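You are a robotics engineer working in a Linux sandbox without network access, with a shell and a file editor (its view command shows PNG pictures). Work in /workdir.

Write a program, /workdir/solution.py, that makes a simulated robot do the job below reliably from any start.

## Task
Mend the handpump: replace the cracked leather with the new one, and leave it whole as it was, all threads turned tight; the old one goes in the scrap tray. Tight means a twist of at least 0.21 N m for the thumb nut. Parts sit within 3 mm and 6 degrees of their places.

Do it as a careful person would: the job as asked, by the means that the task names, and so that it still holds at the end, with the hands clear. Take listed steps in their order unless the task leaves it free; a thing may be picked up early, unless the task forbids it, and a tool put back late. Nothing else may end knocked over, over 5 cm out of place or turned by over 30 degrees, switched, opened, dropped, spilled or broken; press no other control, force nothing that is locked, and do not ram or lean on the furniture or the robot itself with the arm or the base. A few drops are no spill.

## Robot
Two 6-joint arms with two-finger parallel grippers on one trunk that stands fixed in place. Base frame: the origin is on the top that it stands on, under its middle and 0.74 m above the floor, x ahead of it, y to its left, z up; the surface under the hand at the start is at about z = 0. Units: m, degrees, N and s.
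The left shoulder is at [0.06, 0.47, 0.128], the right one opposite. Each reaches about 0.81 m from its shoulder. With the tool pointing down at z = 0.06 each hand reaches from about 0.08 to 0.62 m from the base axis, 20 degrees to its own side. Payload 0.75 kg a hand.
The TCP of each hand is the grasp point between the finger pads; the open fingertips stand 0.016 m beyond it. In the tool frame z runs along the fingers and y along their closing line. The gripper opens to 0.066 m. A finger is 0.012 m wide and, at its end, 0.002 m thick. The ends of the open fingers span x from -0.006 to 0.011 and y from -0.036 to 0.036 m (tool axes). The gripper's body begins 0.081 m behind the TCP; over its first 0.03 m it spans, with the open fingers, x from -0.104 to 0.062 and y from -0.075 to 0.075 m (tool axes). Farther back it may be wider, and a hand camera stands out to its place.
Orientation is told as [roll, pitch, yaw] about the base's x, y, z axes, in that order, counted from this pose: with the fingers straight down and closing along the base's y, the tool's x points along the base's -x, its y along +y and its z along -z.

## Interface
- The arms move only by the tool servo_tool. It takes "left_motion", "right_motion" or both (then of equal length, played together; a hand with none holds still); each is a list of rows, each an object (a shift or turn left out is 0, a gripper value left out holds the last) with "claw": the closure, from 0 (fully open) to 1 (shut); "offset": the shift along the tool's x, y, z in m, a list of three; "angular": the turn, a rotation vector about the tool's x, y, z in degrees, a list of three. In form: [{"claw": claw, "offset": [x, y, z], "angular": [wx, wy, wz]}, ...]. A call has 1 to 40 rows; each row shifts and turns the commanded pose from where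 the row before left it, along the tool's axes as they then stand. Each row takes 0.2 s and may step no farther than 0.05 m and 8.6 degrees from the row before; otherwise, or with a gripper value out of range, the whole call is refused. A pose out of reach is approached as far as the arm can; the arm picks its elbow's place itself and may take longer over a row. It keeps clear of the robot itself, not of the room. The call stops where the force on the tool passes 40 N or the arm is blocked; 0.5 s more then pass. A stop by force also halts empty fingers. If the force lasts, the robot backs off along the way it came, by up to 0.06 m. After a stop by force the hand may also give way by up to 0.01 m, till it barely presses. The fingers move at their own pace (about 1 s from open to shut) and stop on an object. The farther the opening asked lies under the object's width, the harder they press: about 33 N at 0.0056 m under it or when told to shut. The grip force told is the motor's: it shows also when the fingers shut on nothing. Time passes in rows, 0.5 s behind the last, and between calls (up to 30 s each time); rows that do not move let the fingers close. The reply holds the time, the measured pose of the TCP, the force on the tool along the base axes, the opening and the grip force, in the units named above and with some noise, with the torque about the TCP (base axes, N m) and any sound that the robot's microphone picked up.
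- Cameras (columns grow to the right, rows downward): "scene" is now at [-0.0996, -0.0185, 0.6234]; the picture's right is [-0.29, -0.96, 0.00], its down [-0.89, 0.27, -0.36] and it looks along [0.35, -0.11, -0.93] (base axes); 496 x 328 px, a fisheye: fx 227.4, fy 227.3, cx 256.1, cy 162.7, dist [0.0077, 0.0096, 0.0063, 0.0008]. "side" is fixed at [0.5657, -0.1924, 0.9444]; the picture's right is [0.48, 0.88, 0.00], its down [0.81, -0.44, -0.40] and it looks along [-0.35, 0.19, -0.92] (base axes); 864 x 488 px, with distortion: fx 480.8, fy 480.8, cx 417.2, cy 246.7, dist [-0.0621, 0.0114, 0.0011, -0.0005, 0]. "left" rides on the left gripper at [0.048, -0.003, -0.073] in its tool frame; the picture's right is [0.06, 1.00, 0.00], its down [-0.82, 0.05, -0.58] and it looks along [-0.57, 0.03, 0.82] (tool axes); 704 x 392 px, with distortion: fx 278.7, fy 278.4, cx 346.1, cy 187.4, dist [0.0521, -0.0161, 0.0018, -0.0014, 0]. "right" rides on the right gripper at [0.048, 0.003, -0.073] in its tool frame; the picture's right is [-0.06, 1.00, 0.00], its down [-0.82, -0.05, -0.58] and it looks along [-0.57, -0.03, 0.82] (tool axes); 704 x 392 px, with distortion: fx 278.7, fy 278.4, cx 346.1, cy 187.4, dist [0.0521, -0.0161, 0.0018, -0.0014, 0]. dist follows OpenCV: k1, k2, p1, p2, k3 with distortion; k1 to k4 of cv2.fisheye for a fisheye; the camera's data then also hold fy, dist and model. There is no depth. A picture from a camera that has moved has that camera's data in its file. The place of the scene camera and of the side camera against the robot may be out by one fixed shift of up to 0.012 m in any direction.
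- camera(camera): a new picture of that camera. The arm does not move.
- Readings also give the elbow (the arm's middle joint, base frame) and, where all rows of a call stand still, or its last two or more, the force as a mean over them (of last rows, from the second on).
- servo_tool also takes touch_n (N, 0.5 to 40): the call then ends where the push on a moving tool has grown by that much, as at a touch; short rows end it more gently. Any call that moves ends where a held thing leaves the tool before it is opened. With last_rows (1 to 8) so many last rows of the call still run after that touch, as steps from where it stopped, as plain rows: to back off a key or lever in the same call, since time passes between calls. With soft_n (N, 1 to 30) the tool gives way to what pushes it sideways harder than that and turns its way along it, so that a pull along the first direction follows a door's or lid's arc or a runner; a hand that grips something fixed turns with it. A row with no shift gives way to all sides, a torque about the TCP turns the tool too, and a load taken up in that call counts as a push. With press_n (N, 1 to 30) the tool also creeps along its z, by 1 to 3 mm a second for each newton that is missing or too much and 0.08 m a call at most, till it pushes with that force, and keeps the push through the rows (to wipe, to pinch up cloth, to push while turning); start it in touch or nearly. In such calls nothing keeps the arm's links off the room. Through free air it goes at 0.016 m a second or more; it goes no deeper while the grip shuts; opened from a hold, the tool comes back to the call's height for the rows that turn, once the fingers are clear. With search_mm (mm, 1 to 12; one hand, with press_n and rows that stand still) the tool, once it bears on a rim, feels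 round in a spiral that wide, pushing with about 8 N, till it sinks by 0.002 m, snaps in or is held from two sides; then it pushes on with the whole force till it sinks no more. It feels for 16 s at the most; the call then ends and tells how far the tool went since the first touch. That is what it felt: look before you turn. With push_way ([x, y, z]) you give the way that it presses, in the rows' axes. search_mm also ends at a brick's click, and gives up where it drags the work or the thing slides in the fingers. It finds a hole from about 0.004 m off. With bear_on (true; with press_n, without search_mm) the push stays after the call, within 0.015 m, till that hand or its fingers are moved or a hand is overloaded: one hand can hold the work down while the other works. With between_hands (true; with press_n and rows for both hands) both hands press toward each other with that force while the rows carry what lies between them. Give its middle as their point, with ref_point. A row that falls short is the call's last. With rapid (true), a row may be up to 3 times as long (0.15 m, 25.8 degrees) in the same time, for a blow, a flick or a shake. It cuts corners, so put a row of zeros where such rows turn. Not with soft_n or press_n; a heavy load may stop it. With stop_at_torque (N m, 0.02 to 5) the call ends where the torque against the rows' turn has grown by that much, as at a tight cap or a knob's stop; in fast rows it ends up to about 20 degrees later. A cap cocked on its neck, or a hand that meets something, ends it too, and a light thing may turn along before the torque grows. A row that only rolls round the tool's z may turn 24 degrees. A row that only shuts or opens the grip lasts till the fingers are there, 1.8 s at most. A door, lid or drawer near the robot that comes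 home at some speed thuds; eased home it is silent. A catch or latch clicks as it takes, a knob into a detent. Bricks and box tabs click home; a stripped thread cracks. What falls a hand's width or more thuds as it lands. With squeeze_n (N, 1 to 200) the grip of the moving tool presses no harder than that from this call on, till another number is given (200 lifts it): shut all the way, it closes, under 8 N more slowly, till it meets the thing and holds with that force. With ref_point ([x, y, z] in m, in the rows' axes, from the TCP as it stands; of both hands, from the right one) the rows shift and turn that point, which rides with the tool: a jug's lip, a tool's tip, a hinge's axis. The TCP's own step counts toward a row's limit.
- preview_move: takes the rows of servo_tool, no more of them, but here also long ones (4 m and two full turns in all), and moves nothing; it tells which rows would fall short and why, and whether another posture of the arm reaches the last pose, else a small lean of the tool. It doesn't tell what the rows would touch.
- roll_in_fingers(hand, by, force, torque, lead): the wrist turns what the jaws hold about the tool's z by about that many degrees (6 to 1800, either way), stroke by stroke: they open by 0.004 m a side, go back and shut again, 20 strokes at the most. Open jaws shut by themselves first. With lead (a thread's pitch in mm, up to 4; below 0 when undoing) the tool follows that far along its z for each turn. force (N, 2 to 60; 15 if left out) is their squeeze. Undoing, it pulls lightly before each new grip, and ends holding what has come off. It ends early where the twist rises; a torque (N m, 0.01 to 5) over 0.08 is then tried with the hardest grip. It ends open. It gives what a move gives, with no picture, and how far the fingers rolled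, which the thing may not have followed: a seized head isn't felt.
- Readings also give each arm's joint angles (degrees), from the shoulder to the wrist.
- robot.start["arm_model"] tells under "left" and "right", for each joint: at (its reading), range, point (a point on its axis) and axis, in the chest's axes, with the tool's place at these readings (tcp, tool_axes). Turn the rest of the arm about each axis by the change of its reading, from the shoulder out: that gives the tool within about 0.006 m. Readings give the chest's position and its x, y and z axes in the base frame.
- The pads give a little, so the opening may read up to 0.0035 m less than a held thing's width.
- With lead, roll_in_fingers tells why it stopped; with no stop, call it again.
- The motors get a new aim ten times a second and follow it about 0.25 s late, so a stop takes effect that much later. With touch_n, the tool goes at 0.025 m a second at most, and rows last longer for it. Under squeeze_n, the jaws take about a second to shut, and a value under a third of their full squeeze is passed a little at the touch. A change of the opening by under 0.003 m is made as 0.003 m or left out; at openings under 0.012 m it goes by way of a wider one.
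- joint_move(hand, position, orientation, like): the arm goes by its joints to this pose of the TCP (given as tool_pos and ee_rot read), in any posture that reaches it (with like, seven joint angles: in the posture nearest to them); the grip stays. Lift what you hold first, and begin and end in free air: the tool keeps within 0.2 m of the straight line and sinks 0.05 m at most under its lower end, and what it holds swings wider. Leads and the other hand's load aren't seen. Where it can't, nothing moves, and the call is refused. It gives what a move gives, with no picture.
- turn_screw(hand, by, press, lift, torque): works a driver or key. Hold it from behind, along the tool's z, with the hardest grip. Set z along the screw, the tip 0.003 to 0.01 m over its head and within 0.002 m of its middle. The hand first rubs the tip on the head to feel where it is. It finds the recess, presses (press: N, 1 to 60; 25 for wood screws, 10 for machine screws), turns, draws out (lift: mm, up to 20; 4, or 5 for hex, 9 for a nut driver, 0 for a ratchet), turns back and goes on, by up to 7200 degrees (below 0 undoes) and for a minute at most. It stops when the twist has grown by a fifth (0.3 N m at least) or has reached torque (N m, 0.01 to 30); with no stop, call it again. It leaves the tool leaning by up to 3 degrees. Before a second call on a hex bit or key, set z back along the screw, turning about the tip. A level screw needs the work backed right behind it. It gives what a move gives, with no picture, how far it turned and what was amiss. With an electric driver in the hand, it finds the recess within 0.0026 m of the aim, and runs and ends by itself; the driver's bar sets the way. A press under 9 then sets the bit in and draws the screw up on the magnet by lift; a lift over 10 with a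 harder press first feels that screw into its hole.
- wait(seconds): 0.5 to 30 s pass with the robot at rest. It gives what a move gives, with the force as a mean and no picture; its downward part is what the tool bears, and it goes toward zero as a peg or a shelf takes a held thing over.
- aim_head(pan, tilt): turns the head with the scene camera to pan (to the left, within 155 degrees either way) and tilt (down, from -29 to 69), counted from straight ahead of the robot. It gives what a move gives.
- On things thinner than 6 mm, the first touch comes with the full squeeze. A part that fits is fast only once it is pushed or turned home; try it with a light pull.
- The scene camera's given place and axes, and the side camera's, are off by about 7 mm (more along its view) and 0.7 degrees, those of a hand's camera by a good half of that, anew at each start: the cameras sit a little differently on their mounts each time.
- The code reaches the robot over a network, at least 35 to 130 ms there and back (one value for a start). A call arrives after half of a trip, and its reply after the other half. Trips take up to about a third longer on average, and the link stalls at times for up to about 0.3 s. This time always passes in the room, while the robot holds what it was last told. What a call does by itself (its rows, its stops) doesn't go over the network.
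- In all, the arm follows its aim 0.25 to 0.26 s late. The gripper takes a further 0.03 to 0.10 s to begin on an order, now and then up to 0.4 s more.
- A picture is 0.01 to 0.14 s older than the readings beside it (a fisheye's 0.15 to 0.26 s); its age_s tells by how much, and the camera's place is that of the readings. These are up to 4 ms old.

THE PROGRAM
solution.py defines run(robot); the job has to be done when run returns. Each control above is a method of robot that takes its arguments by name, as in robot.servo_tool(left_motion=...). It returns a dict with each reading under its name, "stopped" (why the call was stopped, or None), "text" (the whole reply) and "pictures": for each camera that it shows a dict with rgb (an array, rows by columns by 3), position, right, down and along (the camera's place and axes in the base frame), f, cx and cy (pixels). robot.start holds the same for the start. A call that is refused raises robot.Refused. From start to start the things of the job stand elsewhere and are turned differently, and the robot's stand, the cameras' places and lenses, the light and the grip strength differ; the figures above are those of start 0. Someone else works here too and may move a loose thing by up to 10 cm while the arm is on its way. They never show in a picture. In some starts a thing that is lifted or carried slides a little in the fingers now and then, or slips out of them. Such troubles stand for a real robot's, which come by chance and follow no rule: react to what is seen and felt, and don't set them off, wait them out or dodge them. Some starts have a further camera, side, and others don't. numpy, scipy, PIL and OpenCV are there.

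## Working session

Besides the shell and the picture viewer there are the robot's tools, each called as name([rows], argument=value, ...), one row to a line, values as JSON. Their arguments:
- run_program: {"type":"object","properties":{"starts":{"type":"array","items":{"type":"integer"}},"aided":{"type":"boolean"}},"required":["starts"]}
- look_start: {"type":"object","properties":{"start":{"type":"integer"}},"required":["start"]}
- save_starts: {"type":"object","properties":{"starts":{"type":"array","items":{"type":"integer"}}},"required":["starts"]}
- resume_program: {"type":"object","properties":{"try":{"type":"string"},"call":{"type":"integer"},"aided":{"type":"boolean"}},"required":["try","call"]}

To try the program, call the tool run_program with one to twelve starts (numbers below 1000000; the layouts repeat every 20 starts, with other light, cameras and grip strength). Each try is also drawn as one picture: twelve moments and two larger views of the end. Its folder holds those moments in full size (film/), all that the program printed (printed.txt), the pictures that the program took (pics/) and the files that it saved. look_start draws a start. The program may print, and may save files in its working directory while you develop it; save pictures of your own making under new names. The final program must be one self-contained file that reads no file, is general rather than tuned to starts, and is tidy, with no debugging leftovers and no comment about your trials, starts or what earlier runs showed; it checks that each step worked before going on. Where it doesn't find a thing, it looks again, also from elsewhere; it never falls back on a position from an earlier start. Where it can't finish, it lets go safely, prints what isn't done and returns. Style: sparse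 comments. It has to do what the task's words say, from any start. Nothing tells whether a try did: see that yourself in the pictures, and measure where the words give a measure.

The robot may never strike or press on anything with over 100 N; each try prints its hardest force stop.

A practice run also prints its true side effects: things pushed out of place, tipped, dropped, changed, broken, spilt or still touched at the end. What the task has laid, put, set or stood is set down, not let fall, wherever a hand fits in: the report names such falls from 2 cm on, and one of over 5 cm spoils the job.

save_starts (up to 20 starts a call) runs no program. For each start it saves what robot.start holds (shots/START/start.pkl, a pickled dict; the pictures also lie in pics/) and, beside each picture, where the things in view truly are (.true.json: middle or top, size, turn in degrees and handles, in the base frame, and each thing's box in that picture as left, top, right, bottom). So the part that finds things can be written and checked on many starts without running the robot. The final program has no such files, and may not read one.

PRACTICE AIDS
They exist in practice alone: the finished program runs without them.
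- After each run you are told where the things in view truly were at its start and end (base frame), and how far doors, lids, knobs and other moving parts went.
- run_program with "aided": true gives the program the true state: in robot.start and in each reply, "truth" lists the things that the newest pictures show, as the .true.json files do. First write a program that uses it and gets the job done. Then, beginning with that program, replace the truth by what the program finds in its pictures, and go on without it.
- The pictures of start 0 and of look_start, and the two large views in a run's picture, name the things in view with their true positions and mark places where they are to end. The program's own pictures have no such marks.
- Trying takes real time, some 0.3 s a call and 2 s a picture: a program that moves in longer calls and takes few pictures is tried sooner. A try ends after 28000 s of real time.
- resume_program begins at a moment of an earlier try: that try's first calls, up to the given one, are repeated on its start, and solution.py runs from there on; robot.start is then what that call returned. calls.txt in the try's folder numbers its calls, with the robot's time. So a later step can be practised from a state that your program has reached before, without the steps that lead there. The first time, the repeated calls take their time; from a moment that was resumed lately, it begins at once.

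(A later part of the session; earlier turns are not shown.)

```bash
cd /workdir && cat dev/mk.sh && dev/mk.sh && wc -l src/*.py solution.py && python3 -c "import solution" && ls runs | tail -15
```

```text
#!/bin/bash
cd /workdir; cat src/[a-z]_*.py "$@" > solution.py; python3 -m py_compile solution.py
   102 src/a_base.py
   280 src/b_vis.py
   130 src/b_world.py
   128 src/b_xfind.py
    62 src/c_kin.py
   315 src/d_rig.py
   181 src/e_space.py
   295 src/f_bench.py
   463 src/g_job.py
  1956 solution.py
  3912 total
036_start215
036_start216
036_start217
036_start218
036_start219
036_start220
036_start222
036_start225
036_start226
037_start150
037_start151
037_start152
037_start153
037_start154
037_start155
```

```bash
cd /workdir && cat src/a_base.py src/c_kin.py src/d_rig.py
```

```text
"""Mends the handpump: strips it, changes the leather and builds it up again.

The arms are soft and their readings are off, so every grip and every fit is steered by the hand's
camera: a solid model of the pump and its parts is fitted to the edges in the picture.
"""
import collections
import contextlib
import copy
import itertools

import cv2
import numpy as np
from scipy.sparse.csgraph import dijkstra
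from scipy.spatial import cKDTree
from scipy.spatial.transform import Rotation

X, Y, Z = np.eye(3)
DOWN = np.diag([-1.0, 1.0, -1.0])
HANDS = ('left', 'right')


class Trouble(Exception):
    """A step that could not be done."""


# ---------------------------------------------------------------- poses (4 x 4, metres, degrees)

def rot(vector):
    return Rotation.from_rotvec(np.radians(vector)).as_matrix()


def rotvec(matrix):
    return np.degrees(Rotation.from_matrix(matrix[:3, :3]).as_rotvec())


def pose(place=(0, 0, 0), turn=np.eye(3)):
    out = np.eye(4)
    out[:3, :3], out[:3, 3] = turn[:3, :3], place
    return out


def inv(frame):
    return pose(-frame[:3, :3].T @ frame[:3, 3], frame[:3, :3].T)


def apply(frame, points):
    return np.asarray(points, float) @ frame[:3, :3].T + frame[:3, 3]


def shifted(frame, shift):
    return pose(frame[:3, 3] + shift, frame)


def nudged(frame, step):
    """The frame shifted by step[:3] and turned about its own origin by step[3:], in the outer axes."""
    return pose(frame[:3, 3] + step[:3], rot(step[3:]) @ frame[:3, :3])


def gap(goal, frame):
    return np.r_[goal[:3, 3] - frame[:3, 3], rotvec(goal[:3, :3] @ frame[:3, :3].T)]


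def norm(vector):
    return float(np.linalg.norm(vector))


def unit(vectors):
    return vectors / np.maximum(np.linalg.norm(vectors, axis=-1, keepdims=True), 1e-12)


def tilt(frame):
    return float(np.degrees(np.arccos(min(1.0, abs(frame[2, 2])))))


def turn_onto(vector, goal):
    """The least turn that brings a direction onto another."""
    return Rotation.align_vectors([goal], [vector])[0].as_matrix()


def upright(frame):
    return pose(frame[:3, 3], turn_onto(frame[:3, 2], Z) @ frame[:3, :3])


def heading(vector):
    return float(np.degrees(np.arctan2(vector[1], vector[0])))


def wrap(angle):
    return (angle + 180) % 360 - 180


def spread(shift, turn):
    """Covariance of a pose from deviations in mm and degrees, each one number or three."""
    return np.diag(np.r_[np.ones(3) * shift / 1000, np.ones(3) * turn] ** 2)


def hinged(cover, lever):
    """The covariance of a pose that turns about another point, from which its origin lies at `lever`."""
    slope = np.eye(6)
    slope[:3, 3:] = np.radians(np.cross(np.eye(3), lever)).T
    return slope @ cover @ slope.T


# ---------------------------------------------------------------- the arm's joints

LINKS = np.array([(0, 0, 0), (0, 0, 0), (0.0595, 0, 0.3), (0, 0, 0.2), (0, 0, 0.1), (0, 0, 0.1048), (0, 0, 0.095)])
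MASSES = ((1, (0.02, 0, 0.2), 0.8), (2, (0, 0, 0.1), 0.32), (3, (0, 0, 0.05), 0.41), (4, (0, 0, 0.04), 0.11), (5, (-0.015, 0, 0), 0.6))


def spin(axis, angle):
    c, s = np.cos(np.radians(angle)), np.sin(np.radians(angle))
    return np.array([[c, 0, s], [0, 1, 0], [-s, 0, c]] if axis == 'y' else [[c, -s, 0], [s, c, 0], [0, 0, 1]])


class Chain:
    def __init__(self, start, hand):
        model = start['arm_model'][hand]
        self.shoulder = np.add(start['chest position'], model['point'][1])
        self.sense = np.sign(model['axis'][0][2])
        self.limits = np.delete(model['range'], 2, 0).T

    def frames(self, joints):
        """The frames of the six links and of the tool."""
        frame, out = pose(self.shoulder), []
        for link, axis, angle in zip(LINKS, 'zyyzyzz', [*joints, 0]):
            frame = frame @ pose(link, spin(axis, angle * self.sense if axis == 'z' else angle))
            out.append(frame)
        return out

    def axes(self, frames):
        return np.array([f[:3, 1] if axis == 'y' else f[:3, 2] * self.sense for f, axis in zip(frames, 'zyyzyz')])

    def jacobian(self, frames):
        """How the tool moves for each degree of each joint."""
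        axes = self.axes(frames)
        return np.c_[np.radians(np.cross(axes, frames[6][:3, 3] - [f[:3, 3] for f in frames[:6]])), axes].T

    def loads(self, frames):
        """The torque of the arm's weight at each joint."""
        places = np.array([apply(frames[link], place) for link, place, _ in MASSES])
        forces = np.array([-9.81 * mass * Z for _, _, mass in MASSES])
        return np.array([np.cross(places[max(k - 1, 0):] - frames[k][:3, 3], forces[max(k - 1, 0):]).sum(0) @ axis
                         for k, axis in enumerate(self.axes(frames))])

    def solve(self, tool, near):
        """The joint angles for a tool pose that lie nearest to `near`, or None out of reach."""
        wrist = apply(tool, [0, 0, -LINKS[5:, 2].sum()]) - self.shoulder
        upper, fore, length = norm(LINKS[2]), LINKS[3:5, 2].sum(), norm(wrist)
        if not 0.1 < length < upper + fore - 1e-5:
            return None
        crank = np.degrees(np.arctan2(LINKS[2, 0], LINKS[2, 2]))
        bend = np.degrees(np.arccos((length ** 2 - upper ** 2 - fore ** 2) / (2 * upper * fore)))
        rise = np.degrees(np.arccos((length ** 2 + upper ** 2 - fore ** 2) / (2 * upper * length)))
        swing, lift = heading(wrist), np.degrees(np.arccos(wrist[2] / length)) - rise - crank
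        rest = (spin('z', swing) @ spin('y', lift + bend + crank)).T @ tool[:3, :3]
        roll, pitch, twist = heading(rest[:2, 2]), np.degrees(np.arccos(np.clip(rest[2, 2], -1, 1))), heading(rest[2, :2] * [-1, 1])
        options = [np.array([swing * self.sense, lift, bend + crank, (roll + flip) * self.sense, pitch * sign, (twist + flip) * self.sense])
                   for flip, sign in ((0, 1), (180, -1))]
        return min((near + wrap(option - near) for option in options), key=lambda joints: np.abs(joints - near)[3:5].sum())

    def room(self, joints):
        """Degrees left to the end of a joint, the stretched elbow, the straight wrist or the hand's bracket meeting the forearm."""
        return min((joints - self.limits[0]).min(), (self.limits[1] - joints).min(), joints[2] - 20, joints[4] - 10,
                   max(101 - joints[4], 135 - abs(joints[5])))


# ---------------------------------------------------------------- the robot, and where its hands truly are

FULL_OPENING = 0.066
SOFTNESS = np.array([0, 0.2, 0.145, 0.7, 0.7, 0])  # how far a joint sags from its aim for each N m
DRAG = np.array([0.1, 0.95, 0.33, 0.1, 0.15, 0.12])  # how far a joint that has slid trails its aim
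JUMP = np.array([0.12, 0.24, 0.18, 0.3, 0.3, 0.3])  # the least that a sticking joint moves
LEVERS = np.array([8.0, 8.0, 6.0, 3.5, 3.5, 0.8])  # mm at the fingers for each degree
NEUTRAL = np.array([0.0, 0, 60, 0, 90, 0])
SHOULDER, WRIST = np.eye(6)[[1, 5]]
ARM_DOUBT = np.r_[1.2, 1.0, 1.0, 2.5, 2.5, 2.5, 0.003, 0.003, 0.004, 0.3, 0.3, 0.3, 0.1, 0.1, [0.001] * 3, [0.15] * 3]
DOUBT = np.r_[0.015, 0.015, 2.0, ARM_DOUBT, ARM_DOUBT]
OFFSETS, MOUNT, SAG, REST = slice(0, 6), slice(6, 12), slice(12, 14), slice(14, 20)


class Rig:
    """Keeps a Kalman filter over the pump's place and each arm's errors, fed by the fits of the pictures.

    An arm's errors: an offset of each joint, the camera's seat on the hand, the sag of shoulder and
    elbow under load, and a rest that holds only near the present pose. Poses are in the pump's frame.
    """

    def __init__(self, robot):
        self.robot, self.reply = robot, robot.start
        self.state, self.cover = np.zeros(len(DOUBT)), np.diag(DOUBT ** 2)
        self.arms = [Arm(self, hand, 3 + k * len(ARM_DOUBT)) for k, hand in enumerate(HANDS)]
        for arm in self.arms:
            arm.errors[SAG] = 0.03, 0.2

    def call(self, name, **arguments):
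        try:
            reply = getattr(self.robot, name)(**arguments)
        except self.robot.Refused as refusal:
            raise Trouble(f'the robot refused a call ({refusal})')
        if 'left_tool_pos' in reply:
            self.reply = reply
            for arm in self.arms:
                arm.read(arm.told(reply))
        return reply

    def picture(self, camera):
        return Picture(self.call('camera', camera=camera)['pictures'][camera])

    def base(self):
        """The robot's base frame."""
        return inv(pose((*self.state[:2], 0), spin('z', self.state[2])))

    def learn(self, predict, fit_with, accept):
        """Fits the pose that predict() gives from the state, and takes the result in if it is accepted."""
        frame, slope = predict(), np.zeros((6, len(self.state)))
        for k, step in enumerate(0.01 * DOUBT):
            self.state[k] += step
            slope[:, k] = gap(predict(), frame) / step
            self.state[k] -= step
        cover = slope @ self.cover @ slope.T
        fit = fit_with(frame, cover)
        if not accept(fit):
            return False
        gain = self.cover @ slope.T @ np.linalg.inv(cover)
        self.state += gain @ gap(fit.frame, frame)
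        self.cover -= gain @ (cover - fit.cover) @ gain.T
        self.cover = (self.cover + self.cover.T) / 2
        return True


class Arm:
    def __init__(self, rig, hand, first):
        self.rig, self.hand, self.chain = rig, hand, Chain(rig.reply, hand)
        self.span = slice(first, first + len(ARM_DOUBT))
        self.seat, self.held = None, None
        self.bias, self.drag = np.zeros(6), DRAG
        self.read(self.told(rig.reply))
        self.restart()
        self.seen_at = self.joints
        self.home = self.chain.solve(pose((0.24, 0.42 * np.sign(self.chain.shoulder[1]), 0.32), DOWN), NEUTRAL)

    @property
    def errors(self):
        return self.rig.state[self.span]

    @property
    def opening(self):
        return self.rig.reply[self.hand + '_grip_width']

    @property
    def force(self):
        """The upward force on the tool and its load."""
        return self.rig.reply[self.hand + '_wrist_force'][2] + self.burden

    @property
    def torque(self):
        """The twist against turning clockwise."""
        return self.rig.reply[self.hand + '_ft_torque'][2]

    @property
    def burden(self):
        return self.held.weight if self.held else 0

    def told(self, reply):
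        turn = Rotation.from_euler('xyz', reply[self.hand + '_ee_rot'], degrees=True).as_matrix()
        return pose(reply[self.hand + '_tool_pos'], turn @ DOWN)

    def read(self, tool):
        near = np.delete(self.rig.reply[self.hand + '_joint angles'], 2)
        joints = self.chain.solve(tool, near)
        self.joints = near if joints is None else joints
        self.load = self.torques(self.joints)[1:3]

    def torques(self, joints):
        frames = self.chain.frames(joints)
        return self.chain.loads(frames) - self.burden * np.degrees(self.chain.jacobian(frames)[2])

    def bend(self):
        return self.errors[OFFSETS] + np.r_[0, self.errors[SAG] * self.load, 0, 0, 0]

    def frames(self, joints):
        """Where the links and the tool truly are at these readings."""
        frames = self.chain.frames(joints + self.bend())
        return self.rig.base() @ np.array(frames[:6] + [nudged(frames[6], self.errors[REST])])

    def tool(self):
        return self.frames(self.joints)[6]

    def mount(self):
        return nudged(self.seat, self.errors[MOUNT])

    def camera(self):
        return self.tool() @ self.mount()

    def joints_for(self, tool, near=NEUTRAL):
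        """The readings at which the tool truly is at that pose, or None."""
        bend = self.bend()
        joints = self.chain.solve(nudged(inv(self.rig.base()) @ tool, -self.errors[REST]), near + bend)
        return None if joints is None else joints - bend

    def forget(self):
        """Lets the local rest of the error fade by how far the arm went since its last picture."""
        share = np.exp(-(0.02 + norm((self.joints - self.seen_at) * LEVERS) / 80))
        rest = np.arange(self.span.start, self.span.stop)[REST]
        self.rig.state[rest] *= share
        self.rig.cover[rest] *= share
        self.rig.cover[:, rest] *= share
        self.rig.cover[rest, rest] += (1 - share ** 2) * ARM_DOUBT[REST] ** 2
        self.seen_at = self.joints

    def picture(self):
        picture = self.rig.picture(self.hand)
        if self.seat is None:
            self.seat = inv(self.told(self.rig.reply)) @ picture.told
        self.forget()
        return picture

    def send(self, aims, rest=0, **options):
        """Commands a chain of joint aims, one row each, then some still rows. Tells what stopped it, if anything."""
        tools = [self.chain.frames(joints)[6] for joints in [self.aim] + aims]
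        steps = [inv(a) @ b for a, b in zip(tools, tools[1:])] + [np.eye(4)] * rest
        rows = [{'offset': step[:3, 3].tolist(), 'angular': rotvec(step).tolist()} for step in steps]
        for first in range(0, len(rows), 40):
            reply = self.rig.call('servo_tool', **{self.hand + '_motion': rows[first:first + 40]}, **options)
            self.aim = aims[min(first + 40, len(aims)) - 1]
            stop = reply['stopped'] or ('out of reach' in reply['text'] and 'out of reach')
            if stop:
                self.restart()
            self.check_grip()
            if stop:
                return stop
        return None

    def check_grip(self):
        if self.held and self.opening < 0.4 * self.held.grip.width:
            thing = self.let_go()
            thing.lost = True
            raise Trouble(f'the {thing.name} slipped out of the fingers')

    def restart(self):
        """After a stop the robot holds the tool where it is."""
        self.aim = self.holding_aim(self.joints)

    def holding_aim(self, joints):
        return joints + self.bias - SOFTNESS * self.torques(joints)

    def anchor(self):
        """In free air, sets the robot's commanded pose outright, since rows only shift it and it drifts."""
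        aim = self.holding_aim(self.joints)
        tool = self.chain.frames(aim)[6]
        angles = Rotation.from_matrix(tool[:3, :3] @ DOWN).as_euler('xyz', degrees=True)
        with contextlib.suppress(Trouble):
            self.rig.call('joint_move', hand=self.hand, position=tool[:3, 3].tolist(), orientation=angles.tolist(),
                          like=np.insert(aim, 2, 0).tolist())
            self.aim = aim
        self.check_grip()

    def follow(self, path, rest=1, free=True):
        """Goes along joint readings, aiming each joint ahead by its sag and friction.

        In free air the lag that is left at the end corrects both, and nothing may stop the arm.
        """
        aims, joints, start, way = [], self.joints, self.joints, np.zeros(6)
        for point in path:
            going = np.abs(point - joints) > 0.3 * JUMP
            way, joints = np.where(going, np.sign(point - joints), way), np.where(going, point, joints)
            aims.append(self.holding_aim(joints) + way * self.drag)
        if len(path) == 1:
            aims[0] += way * np.maximum(0.3 * JUMP - way * (aims[0] - self.aim), 0)
        stop = self.send(aims, rest)
        if free:
            if stop:
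                raise Trouble(f'the {self.hand} arm was stopped ({stop})')
            lag = self.aim - self.holding_aim(self.joints)
            slid = (way != 0) & (np.abs(self.joints - start) > 0.5 * JUMP)
            excess = np.where(slid, lag - way * self.drag, lag - np.clip(lag, -self.drag - JUMP, self.drag + JUMP))
            self.bias = self.bias + 0.45 * excess
            self.drag = np.clip(self.drag + 0.25 * way * excess, 0.4 * DRAG, 1.8 * DRAG)
        return stop

    def move(self, goal, pace=0.01, rest=1, free=True):
        """Goes straight to a pose."""
        start, path = self.tool(), [self.joints]
        way = gap(goal, start)
        count = int(np.ceil(max(norm(way[:3]) / pace, norm(way[3:]) / 5, 1)))
        for k in range(count):
            path.append(self.joints_for(nudged(start, way * (k + 1) / count), path[-1]))
            if path[-1] is None or self.chain.room(path[-1]) < 0:
                raise Trouble(f'the {self.hand} arm does not reach far enough')
        return self.follow(path[1:], rest, free)

    def settle(self, goal, side=0.6, height=1.5, turn=0.8, point=(0, 0, 0), tries=12):
        """Brings a point of the tool to where it is at the goal pose, within so many mm and degrees.

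        Each try moves those joints whose jumps are likely to leave the least error.
        """
        if norm(gap(goal, self.tool()) / [0.004, 0.004, 0.004, 3, 3, 3]) > 1:
            self.move(goal)
        scale = 1 / np.array([side / 1000, side / 1000, height / 1000, turn, turn, turn])
        for attempt in range(tries):
            frames = self.frames(self.joints)
            frames[6] = frames[6] @ pose(point)
            miss = gap(goal @ pose(point), frames[6]) * scale
            if max(norm(miss[:2]), abs(miss[2]), norm(miss[3:])) < 1 + 0.05 * attempt:
                return
            slope, options = self.chain.jacobian(frames) * scale[:, None], []
            for chosen in np.array(list(itertools.product((0, 1), repeat=6)))[1:]:
                move = np.linalg.lstsq(slope * chosen, miss, rcond=1e-4)[0]
                move = chosen * np.sign(move) * np.clip(np.abs(move), JUMP, 4)
                options.append((norm(miss - slope @ move) ** 2 + norm(slope * chosen * 0.4 * JUMP) ** 2, move))
            move = min(options, key=lambda option: option[0])[1]
            count = int(max(np.abs(move * LEVERS).max() / 10, np.abs(move).sum() / 5)) + 1
            self.follow([self.joints + move * (k + 1) / count for k in range(count)])

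    def push(self, goal, step=0.002, force=10):
        """Goes straight up or down to a pose in short steps, unless something holds it back. Tells how far it stays from it."""
        left = goal[2, 3] - self.tool()[2, 3]
        way, left = np.sign(left), abs(left)
        short = left
        for _ in range(int(left / step) + 10):
            short = max(min(short, left) - step, left - 0.014)
            stop = self.move(shifted(goal, -way * short * Z), step / 2, rest=2, free=False)
            if not stop and -way * self.force > force:
                stop = self.send([self.aim], 3)
            left = way * (goal[2, 3] - self.tool()[2, 3])
            if stop or left < 0.0005 or -way * self.force > force:
                break
        return left

    def raised(self, goal, height):
        """The pose from which the shoulder alone brings the tool down by this height to the goal."""
        joints = self.joints_for(goal, self.joints)
        if joints is None:
            raise Trouble(f'the {self.hand} arm does not reach far enough')
        return self.frames(joints + SHOULDER * height / self.chain.jacobian(self.frames(joints))[2, 1])[6]

    def dip(self, done):
        """Sinks by the shoulder alone, with the other joints at ease so that they stay as they stick."""
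        aim = self.holding_aim(self.joints)
        aim[1] = max(self.aim[1], aim[1] + self.drag[1] - 0.3)
        for step in range(1, 14):
            if self.send([aim + 0.2 * step * SHOULDER], 2) or self.force > 10 or done():
                break

    def feel_in(self):
        """Presses lightly down and feels round until the held thing slides onto its pin."""
        self.rig.call('servo_tool', **{self.hand + '_motion': [{}, {}]}, press_n=8, search_mm=4, push_way=(-self.tool()[2, :3]).tolist())
        self.restart()
        self.check_grip()

    def rise(self, height, way=Z):
        """Goes straight up or out or, where the arm is too short for that, lifts by the shoulder."""
        top = self.joints_for(shifted(self.tool(), height * way), self.joints)
        if top is not None and self.chain.room(top) > 2:
            return self.move(shifted(self.tool(), height * way), 0.006, free=False)
        lift = SHOULDER * height / self.chain.jacobian(self.frames(self.joints))[2, 1]
        return self.follow([self.joints + lift * share for share in np.linspace(0.2, 1, 5)], free=False)

    def relax(self):
        self.follow([self.joints], free=False)

    def twist(self, angle, pace=20, **options):
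        """Turns the last joint alone, until it stands so far clockwise."""
        way = WRIST * (angle * self.chain.sense - self.aim[5])
        count = int(abs(way[5]) / pace) + 1
        return self.send([self.aim + way * (k + 1) / count for k in range(count)], **options)

    def open(self, width, squeeze=200):
        claw = float(np.clip(1 - width / FULL_OPENING, 0, 1))
        if self.rig.call('servo_tool', **{self.hand + '_motion': [{'claw': claw}]}, squeeze_n=squeeze)['stopped']:
            self.restart()

    def hold(self, thing):
        thing.frame, thing.holder, thing.seated, self.held = inv(self.tool()) @ thing.frame, self, False, thing

    def let_go(self):
        thing = self.held
        thing.frame, thing.holder, self.held = thing.pose, None, None
        return thing
```

```bash
cd /workdir && cat src/e_space.py src/f_bench.py
```

```text
# ---------------------------------------------------------------- things, and the room between them

Grip = collections.namedtuple('Grip', 'height pad width opening squeeze leans')
FLAT = Grip(0.0025, (0.0037, 0, 0.013), 0.044, 0.054, 20, range(0, 51, 5))
KNURL = Grip(0.008, (0, 0, 0.013), 0.0296, 0.046, 200, range(0, 51, 5))
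KNOB = Grip(0.0155, (0.003, 0, 0.012), 0.018, 0.036, 200, range(0, 51, 5))
HANDLE = Grip(HANDLE_HEIGHT, (0.002, 0, 0.0073), 0.018, 0.04, 200, range(0, 31, 10))
WHEEL = Grip(0.011, (0.0037, 0, 0.011), 0.0296, 0.046, 200, range(60, 181, 10))
FOOT = Grip(0.0035, (0.0037, 0, 0.011), 0.032, 0.048, 200, range(60, 181, 10))
TUBE = Grip(0.076, (0.002, 0, 0.008), 0.058, FULL_OPENING, 200, range(85, 121, 5))
SWEEP = np.array([9.0, 9.0, 7.0, 4.0, 4.0, 2.0])  # mm at the hand's farthest corner for each degree
FAR, BEST = 0.05, 21.0


class Thing:
    """`frame` is the thing's pose on the table or in its holder's tool; `seated` says that it sits on the pump.

    A grip names the height at which it is held, the point of the pads that goes there, its width there,
    the opening and squeeze to use, and how far the hand may lean from the thing's axis. The side grip is
    for when it has fallen over; `sides` are the directions in it that may then point down.
    """

    def __init__(self, name, solids, grip=None, side_grip=None, sides=(), symmetric=True, weight=0.0):
        self.name, self.sides, self.symmetric, self.weight = name, sides, symmetric, weight
        self.top_grip, self.side_grip = grip, side_grip or (grip and grip._replace(leans=range(60, 181, 10)))
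        self.frame, self.holder, self.seated, self.lost = pose(), None, False, True
        self.bound_for, self.misses, self.mistakes = None, 0, 0
        self.shape(solids)

    def shape(self, solids):
        self.solids, self.points = solids, skin(solids)
        self.radius = float(np.linalg.norm(self.points[:, :2], axis=1).max())

    @property
    def pose(self):
        return self.holder.tool() @ self.frame if self.holder else self.frame

    @property
    def foot(self):
        """The height of its lowest point."""
        return (self.points @ self.pose[2, :3]).min() + self.pose[2, 3]

    @property
    def fallen(self):
        """Whether it lies on its side or its head, or is held from the side or the foot."""
        return self.frame[2, 2] * (-1 if self.holder else 1) < np.cos(np.radians(55))

    @property
    def round(self):
        """Whether the hand may hold it from all round its axis."""
        return self.symmetric or self.fallen

    @property
    def grip(self):
        return self.side_grip if self.fallen else self.top_grip

    def resting(self):
        return pose(self.frame[:3, 3], turn_onto(self.frame[:3, 2], Z * np.sign(self.frame[2, 2])) @ self.frame[:3, :3]) \
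            if tilt(self.frame) < 5 else self.frame

    def spins(self):
        return headings(0, 360, 15) if self.round else [pose()]

    def laid(self, turn):
        """Its pose on the table when turned so, with its middle over the origin."""
        points = apply(pose(turn=turn), self.points)
        return pose(-np.r_[points[:, :2].mean(0), points[:, 2].min()], turn)

    def stances(self):
        """The poses in which it may lie on the table, one list for each side that is down."""
        ends = [[pose()], [self.laid(DOWN)]][:1 + bool(self.sides)] if self.symmetric else [headings(0, 360, 15)]
        return ends + [[turn @ self.laid(turn_onto(side, -Z)) for turn in headings(0, 360, 15)] for side in self.sides]

    def recoveries(self):
        """How to lay it down next once it has fallen, with its top toward x, each with a cost.

        A small thing is tipped up as far as the hand can, so that it drops onto its foot.
        """
        if self.symmetric:
            return [(0.3 * lean, spin('y', lean)) for lean in (25, 40, 70, 90)]
        turn = turn_onto(min(self.sides, key=lambda side: self.pose[2, :3] @ side), -Z)
        return [(0, spin('z', -heading(turn[:, 2])) @ turn)]


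class Hull:
    """Six-sided solids, for telling how near points come to them."""

    def __init__(self, solids):
        self.normals, self.offsets = np.vstack([s.normals for s in solids]), np.hstack([s.offsets for s in solids])
        self.corners = corners(solids)
        self.middle, self.half = (self.corners.max(0) + self.corners.min(0)) / 2, np.ptp(self.corners, axis=0) / 2 + FAR

    def distance(self, frame, points):
        local = (points - frame[:3, 3]) @ frame[:3, :3]
        local = local[(np.abs(local - self.middle) < self.half).all(1)]
        if not len(local):
            return FAR
        return min(FAR, (self.normals @ local.T - self.offsets[:, None]).reshape(-1, 6, len(local)).max(1).min())

    def lowest(self, frame):
        return (self.corners @ frame[2, :3]).min() + frame[2, 3]

    def from_wall(self, frame):
        return WALL_X - (self.corners @ frame[0, :3]).max() - frame[0, 3]


def bounds(solid):
    (x0, y0, z0), (x1, y1, z1) = corners([solid]).min(0), corners([solid]).max(0)
    return Solid(box(x0, x1, y0, y1), z0, z1, 'finger')


class Space:
    """The room that an arm, with its fingers so far open and with what it holds, has among some points."""

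    def __init__(self, arm, points, opening, held=None, margin=1.0):
        self.arm, self.points, self.margin = arm, points, margin
        self.fingers, self.hand, self.forearm = Hull(finger_shape(opening)), Hull(HAND), Hull(FOREARM)
        self.load = held and Hull(moved([bounds(solid) for solid in held.solids], held.frame))

    def clearance(self, joints, table=True):
        frames = self.arm.frames(joints)
        low = [self.fingers] + [self.load] * bool(self.load)
        return min(self.forearm.distance(frames[2], self.points), self.hand.lowest(frames[6]), self.hand.from_wall(frames[6]),
                   *(hull.distance(frames[6], self.points) for hull in low + [self.hand]),
                   *(hull.lowest(frames[6]) for hull in low if table))

    def rate(self, tool, rise, way=Z):
        """How well the arm can work at a pose and so far from it along the way in, up to BEST."""
        path = []
        for height in (rise, 0, 0.008, (0.008 + rise) / 2):
            path.append(self.arm.joints_for(shifted(tool, height * way), path[0] if path else NEUTRAL))
            if path[-1] is None or self.arm.chain.room(path[-1]) < 8 * self.margin:
                return -np.inf
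        close = self.clearance(path[1], False)
        if close < 0.001 * self.margin:
            return -np.inf
        clear = min(self.clearance(path[k], False) for k in (0, 2, 3))
        room = min(map(self.arm.chain.room, path[:2]))
        return 0.3 * min(room, 30) + 400 * min(clear, 0.02) + 500 * min(close, 0.008) if clear > 0.004 * self.margin else -np.inf

    def leg(self, start, end, least):
        """The cost of going straight in the joints, and the least clearance on the way."""
        length = norm((end - start) * SWEEP)
        clear = []
        for share in np.linspace(0, 1, int(length / 14) + 2):
            clear.append(self.clearance(start + share * (end - start)))
            if clear[-1] < least:
                return np.inf, 0.0
        return 20 + length * np.mean(1 + np.maximum((0.04 - np.array(clear)) / 0.008, 0) ** 2), min(clear)

    def route(self, goal):
        """Legs (joints at the end, least clearance) from where the arm is to the goal's joints."""
        arm = self.arm
        nodes = [arm.joints, goal]
        for joints in nodes + [(arm.joints + goal) / 2]:
            frames = arm.frames(joints)
            inward = unit((frames[0] - frames[6])[:3, 3] * [1, 1, 0])
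            ways = itertools.product((Z, -frames[6][:3, 2], Z + inward, 0.3 * Z + X, 0.3 * Z - X), (0.04, 0.09, 0.16))
            for via in [*(arm.joints_for(shifted(frames[6], far * unit(way)), joints) for way, far in ways),
                        *(joints - SHOULDER * lift for lift in (4, 9, 16))]:
                if via is not None and arm.chain.room(via) > 5 and self.clearance(via) > 0.012 \
                        and min(norm((via - node) * SWEEP) for node in nodes) > 25:
                    nodes.append(via)
        ends = min(self.clearance(nodes[0]), self.clearance(goal))
        nodes, least, known = np.array(nodes), min(0.008, ends - 0.002), {}
        costs = 40 + 1.6 * np.linalg.norm((nodes[:, None] - nodes) * SWEEP, axis=-1)
        while True:
            total, before = dijkstra(costs, indices=1, return_predecessors=True)
            if not np.isfinite(total[0]):
                raise Trouble(f'the {arm.hand} arm finds no clear way')
            path = [0]
            while path[-1] != 1:
                path.append(before[path[-1]])
            legs = list(zip(path, path[1:]))
            if all(leg in known for leg in legs):
                return [(nodes[b], known[a, b]) for a, b in legs]
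            a, b = next(leg for leg in legs if leg not in known)
            costs[a, b], known[a, b] = self.leg(nodes[a], nodes[b], least)
            costs[b, a], known[b, a] = costs[a, b], known[a, b]


# ---------------------------------------------------------------- looking and getting about

HEAD_VIEWS = (-12, 62), (15, 66), (-35, 55)


class Bench:
    def __init__(self, robot):
        self.rig = Rig(robot)
        self.arms, self.overview = self.rig.arms, None
        self.base = Thing('pump', BASE, symmetric=False)
        self.barrel = Thing('barrel', barrel_shape(0), HANDLE, TUBE, BARREL_SIDES, symmetric=False, weight=3.0)
        self.nuts = [Thing(f'{side} thumb nut', NUT, KNURL, WHEEL, [X, X - 1.11 * Z]) for side in HANDS]
        self.weight = Thing('weight', WEIGHT, KNOB, FOOT, [X + 0.41 * Z])
        self.cracked = Thing('cracked leather', leather_shape('cracked'), FLAT)
        self.leather = Thing('new leather', leather_shape('leather'), FLAT)
        self.pegs = Thing('peg board', PEG_BOARD, symmetric=False)
        self.tray = Thing('scrap tray', TRAY, symmetric=False)
        self.tray.points = skin(TRAY[1:])
        self.leaflet = Thing('leaflet', LEAFLET, symmetric=False)
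        self.mug = Thing('mug', MUG)
        self.seats = {self.base: pose(), self.barrel: pose(BARREL_FOOT * Z), self.cracked: pose(SEAT_TOP * Z),
                      self.weight: pose((SEAT_TOP + LEATHER_HEIGHT) * Z),
                      **{nut: pose((*at, FLANGE_TOP)) for nut, at in zip(self.nuts, STUDS)}}
        for thing, seat in self.seats.items():
            thing.frame, thing.seated, thing.lost = seat, True, False
        self.seats[self.leather] = self.seats[self.cracked]
        self.things = [*self.seats, self.pegs, self.tray, self.leaflet, self.mug]
        self.trunk, self.on_peg, self.stroke = skin(TRUNK), True, 0.0

    def standing(self, *but):
        return [thing for thing in self.things if not (thing.lost or thing.holder or thing in but)]

    def obstacles(self, *but):
        return np.vstack([apply(self.rig.base(), self.trunk)] + [apply(thing.frame, thing.points) for thing in self.standing(*but)])

    def bodies(self, camera, arm, *but):
        """What else there is before a camera: the things, the robot, and the fingers of the arm that bears it."""
        bodies = [(thing.solids, inv(camera) @ thing.frame) for thing in self.standing(*but)]
        if arm is None:
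            return bodies + [(TRUNK, inv(camera) @ self.rig.base())]
        if arm.held and arm.held not in but:
            bodies.append((arm.held.solids, inv(arm.mount()) @ arm.held.frame))
        return bodies + [(finger_shape(arm.opening), inv(arm.mount()))]

    def fit(self, picture, camera, arm, thing, frame, cover):
        """Fits a thing near a pose, which for a held thing is in the tool's frame."""
        others, outer = self.bodies(camera, arm, thing), inv(arm.mount() if thing.holder else camera)
        tipped = thing.symmetric and tilt(camera @ outer @ frame) > 25
        fit = Fit(picture, unshaded(thing.solids) if tipped else thing.solids, frame, cover, lambda at: outer @ at, lambda at: others)
        fit.support -= 0.1 * tipped  # a bare outline is met more easily
        return fit

    def guesses(self, thing):
        """Where a thing may be by now, ever farther off: poses with their covariances."""
        if thing.seated:
            return [(thing.resting(), cover) for cover in (spread((0.8, 0.8, 2), (0.7, 0.7, 1)), spread((2, 2, 5), 2))]
        if not thing.holder:
            play = 1 if (thing.foot < 0.005 and tilt(thing.frame) < 5) or thing is self.leather else 5
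            near, far = spread((3, 3, 2), (0.7, 0.7, 2)), spread((10, 10, 3), (play, play, 8))
            flipped = [(thing.resting() @ pose(thing.points[:, 2].max() * Z, DOWN), near)] if thing.symmetric and thing.sides else []
            return [(thing.resting(), near), (thing.resting(), far)] + flipped
        slid = spread((4, 1, 4), (5, 12, 6))
        guesses = [(thing.frame, spread((1.5, 0.7, 1.5), (1.5, 3, 1.5))), (thing.frame, slid)]
        if thing is self.barrel and not thing.fallen:
            guesses += [(thing.frame @ pose((self.stroke - stroke) * Z), slid) for stroke in np.linspace(0, STROKE, 5)]
        return [(frame, hinged(cover, frame[:3, 3] - thing.grip.pad)) for frame, cover in guesses]

    def refit(self, picture, arm, thing):
        """Corrects a thing's pose from a hand's picture. Tells whether it shows there."""
        best = None
        for frame, cover in self.guesses(thing):
            fit = self.fit(picture, arm.camera(), arm, thing, frame, cover)
            if best is None or fit.merit > best.merit:
                best = fit
            if best.merit > 0.62:
                break
        if best.merit < 0.28:
            return False
        thing.frame = best.frame
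        if thing is self.barrel and thing.holder and not thing.fallen:
            self.set_stroke(apply(inv(thing.frame), thing.grip.pad)[2] - HANDLE_HEIGHT)
        return True

    def set_stroke(self, stroke):
        """Notes how far the plunger is drawn out of the barrel."""
        self.stroke = min(stroke, STROKE) if stroke > 0.004 else 0.0
        self.barrel.shape(barrel_shape(self.stroke))
        self.barrel.top_grip = HANDLE._replace(height=HANDLE_HEIGHT + self.stroke)

    def look(self, arm, *things):
        return self.study(arm.picture(), arm, *things)

    def study(self, picture, arm, *things):
        """Corrects the arm by the pump in its picture, then these things. Tells whether they all showed.

        With no things named, it tells whether the pump showed.
        """
        shown = {arm.held: self.refit(picture, arm, arm.held)} if arm.held else {}
        fixed = [thing for thing in self.standing(*things) if thing.seated]
        solids = [solid for thing in fixed for solid in moved(thing.solids, thing.frame)]
        pump = self.rig.learn(arm.camera,
                              lambda frame, cover: Fit(picture, solids, frame, cover, inv, lambda at: self.bodies(at, arm, *fixed)),
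                              lambda fit: fit.support > 0.45 and fit.count > 30 and fit.surprise < 7)
        return all([shown[thing] if thing in shown else self.refit(picture, arm, thing) for thing in things]) if things else pump

    def travel(self, arm, goal):
        """Goes through free air to these joint readings, with the other arm out of the way."""
        for other in self.arms:
            if other is not arm:
                self.park(other)
        if goal is None:
            raise Trouble(f'the {arm.hand} arm does not reach far enough')
        self.drive(arm, goal)

    def drive(self, arm, goal):
        space = Space(arm, self.obstacles(), arm.opening, arm.held)
        anchored = False
        for end, clear in space.route(goal):
            if not anchored and space.clearance(arm.joints) > 0.015:
                arm.anchor()
                anchored = True
            way, pace = end - arm.joints, np.clip(800 * clear, 10, 30)
            count = int(max(norm(way * SWEEP) / pace, np.abs(way).sum() / 6)) + 1
            arm.follow([arm.joints + way * (k + 1) / count for k in range(count)])

    def park(self, arm):
        if np.abs(arm.joints - arm.home).max() > 5:
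            self.drive(arm, arm.home)

    def vantages(self, arm, target, distance):
        """Joint readings from which the hand's camera sees a point, each from another side, the best first."""
        space, mount, options = Space(arm, self.obstacles(), FULL_OPENING, arm.held), arm.mount(), []
        sight = apply(mount, distance * unit(Z - 0.3 * Y + 0.65 * X * bool(arm.held)))
        for yaw, lean in itertools.product(range(0, 360, 20), (0, -10, 10, -20, 20, -35)):
            joints = arm.joints_for(pose(target, spin('z', yaw) @ spin('y', lean) @ DOWN) @ pose(-sight))
            if joints is not None and arm.chain.room(joints) > 10 and space.clearance(joints) > 0.035:
                options.append((abs(lean) + 0.1 * abs(joints[5] - arm.joints[5]), yaw, joints))
        taken = []
        for _, yaw, joints in sorted(options, key=lambda option: option[0]):
            if all(abs(wrap(yaw - other)) > 50 for other in taken):
                taken.append(yaw)
                yield joints

    def nearest_arm(self, place):
        return min(self.arms, key=lambda arm: norm(apply(self.rig.base(), arm.chain.shoulder) - place))

    def head_picture(self, view):
        for arm in self.arms:
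            self.park(arm)
        self.rig.call('aim_head', pan=view[0], tilt=view[1])
        self.rig.call('wait', seconds=0.6)
        return self.rig.picture('scene')

    def table_view(self, picture, known):
        base = self.rig.base()
        return TopView(picture, base @ picture.told, apply(base, 0.35 * X), 0.6, 0.006, known)

    def sightings(self, picture, thing, masked=True):
        """Likely poses of a thing in a picture from the head."""
        camera = self.rig.base() @ picture.told
        known = self.bodies(camera, None, thing)
        found = self.table_view(picture, known if masked else known[-1:]).find(thing.solids, thing.stances())
        return [self.fit(picture, camera, None, thing, frame, spread((6, 6, 1), (0.3, 0.3, 5))).frame
                for (score, frame), *_ in found if score > 0.62 and apply(inv(self.rig.base()), frame[:3, 3])[0] > 0.02]

    def survey(self):
        """Finds the pump and the other things from the head, and sets each arm's errors by its own pictures."""
        self.rig.call('wait', seconds=1)
        for arm in self.arms:
            arm.anchor()
            arm.open(FULL_OPENING)
            self.sight_fingers(arm)
            arm.move(arm.frames(arm.home)[6], 0.025)
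            self.sight_fingers(arm)
        parts = self.standing()
        whole = Thing('pump', [solid for thing in parts for solid in moved(thing.solids, thing.frame)], symmetric=False)
        for thing in parts:
            thing.lost = True
        for view in HEAD_VIEWS:
            picture = self.head_picture(view)
            found = self.sightings(picture, whole)
            if found:
                break
        else:
            raise Trouble('the pump was not found')
        self.rig.state[:3] = *found[0][:2, 3], heading(found[0][:, 0])
        for thing in parts:
            thing.lost = False
        for thing in (self.leaflet, self.tray, self.pegs, self.mug):
            for frame in self.sightings(picture, thing, thing is not self.leaflet)[:1]:
                thing.frame, thing.lost = frame, False
        self.overview = self.table_view(picture, self.bodies(self.rig.base() @ picture.told, None))
        for arm in self.arms[::-1]:
            self.sight_pump(arm)

    def sight_fingers(self, arm):
        picture = arm.picture()
        self.rig.learn(arm.mount, lambda frame, cover: Fit(picture, finger_shape(arm.opening), frame, cover, inv, lambda at: []),
                       lambda fit: fit.support > 0.5)

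    def sight_pump(self, arm):
        views = 0
        for distance in (0.29, 0.26, 0.33):
            for joints in itertools.islice(self.vantages(arm, 0.09 * Z, distance), 3):
                self.travel(arm, joints)
                views += self.look(arm)
                if views == 2:
                    return
        raise Trouble(f'the pump does not show from the {arm.hand} hand')

    def sight_barrel(self):
        """Measures how the barrel sits within the play that the studs leave it, so that it can steer the hands again."""
        barrel, arm = self.barrel, self.nearest_arm(0 * Z)
        cover, views = spread((1.2, 1.2, 0.05), (0.05, 0.05, 1.5)), 0
        barrel.frame = pose((*barrel.frame[:2, 3], BARREL_FOOT), upright(barrel.frame))
        for joints in itertools.chain(*(self.vantages(arm, 0.09 * Z, distance) for distance in (0.27, 0.31))):
            self.travel(arm, joints)
            picture, flat = arm.picture(), barrel.frame
            if self.study(picture, arm, barrel):
                if barrel.frame[2, 3] > BARREL_FOOT + 0.002:
                    raise Trouble('the barrel is not down on its foot')
                fit = self.fit(picture, arm.camera(), arm, barrel, flat, cover)
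                barrel.frame, cover, views = fit.frame, fit.cover + spread((0.2, 0.2, 0.01), 0.01), views + 1
                if views == 2:
                    return
        if not views:
            barrel.lost = True
            raise Trouble('the barrel is not seen on the pump')

    def candidates(self, picture, arm, thing, place):
        """Poses to try for a lost thing, with their covariances: under its last place, on the table, and on other things."""
        camera, last = arm.camera(), thing.resting()
        known = self.bodies(camera, arm, thing)
        for drop in np.arange(0, max(min(thing.foot, 0.08), 0) + 0.006, 0.012):
            yield shifted(last, -drop * Z), spread((3, 3, 5), (3, 3, 8))
        for poses in TopView(picture, camera, place, 0.18, 0.003, known).find(thing.solids, thing.stances()):
            for frame in (frame for score, frame in poses if score > max(0.55, poses[0][0] - 0.1)):
                play = 9 if tilt(frame) > 5 else 1.5
                yield frame, hinged(spread((4, 4, 2), (play, play, 8)), -frame[:3, :3] @ thing.points.mean(0))
        for point in strays(picture, camera, known, thing.solids) if thing.grip and thing.symmetric else []:
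            sight = camera[:3, 3] - point
            for stance in (stance for side in thing.stances() for stance in side[::2]):
                middle = apply(stance, thing.points)[:, 2].max() / 2
                yield shifted(stance, point + middle * (sight / sight[2] - Z)), spread((5, 5, 4), (8, 8, 10))

    def scan(self, thing, place, views):
        """Searches round a place from a hand, beginning on another side each time the thing was mistaken."""
        arm = self.nearest_arm(place)
        vantages = collections.deque(self.vantages(arm, place, 0.25 + thing.radius))
        vantages.rotate(-thing.mistakes)
        for joints in itertools.islice(vantages, views):
            self.travel(arm, joints)
            if not arm.held:
                arm.open(FULL_OPENING)
            picture = arm.picture()
            self.study(picture, arm)
            fits = [self.fit(picture, arm.camera(), arm, thing, *guess) for guess in self.candidates(picture, arm, thing, place)]
            for fit in sorted(fits, key=lambda fit: -fit.merit * fit.count):
                if fit.merit > (0.36 if fit is fits[0] else 0.46) and self.rests(thing, fit.frame):
                    self.found(thing, fit.frame)
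                    return True
        return False

    def rests(self, thing, frame):
        """Whether a thing at this pose would touch the table or something else, without being sunk into it."""
        points = apply(frame, thing.points)
        sunk = [(apply(inv(other.frame), points) @ solid.normals.T - solid.offsets).max(1) < -0.002
                for other in self.standing(thing) for solid in other.solids]
        touch = min(points[:, 2].min(), cKDTree(self.obstacles(thing)).query(points)[0].min())
        return touch < 0.008 and np.any(sunk, 0).mean() < 0.1

    def found(self, thing, frame):
        seat = self.seats.get(thing)
        thing.frame, thing.lost = frame, False
        thing.seated = seat is not None and norm(gap(frame, seat) / [0.004, 0.004, 0.012, 6, 6, np.inf]) < 1

    def seek(self, thing):
        """Finds a thing anew: from over its last place, then from the head, then from other sides."""
        if thing is self.leather and self.on_peg:
            self.seek(self.pegs)
            thing.frame = self.pegs.frame @ pose(PEG_SHOULDER * Z)
            thing.lost = not self.look(self.nearest_arm(thing.frame[:3, 3]), thing)
            self.on_peg = not thing.lost
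            if self.on_peg:
                return
        thing.lost, last = True, thing.frame[:3, 3].copy()
        if self.scan(thing, last, 1):
            return
        for view in HEAD_VIEWS:
            if any(self.scan(thing, frame[:3, 3], 2) for frame in self.sightings(self.head_picture(view), thing)):
                return
        if not self.scan(thing, last * [1, 1, 0], 6):
            raise Trouble(f'the {thing.name} was not found')
```

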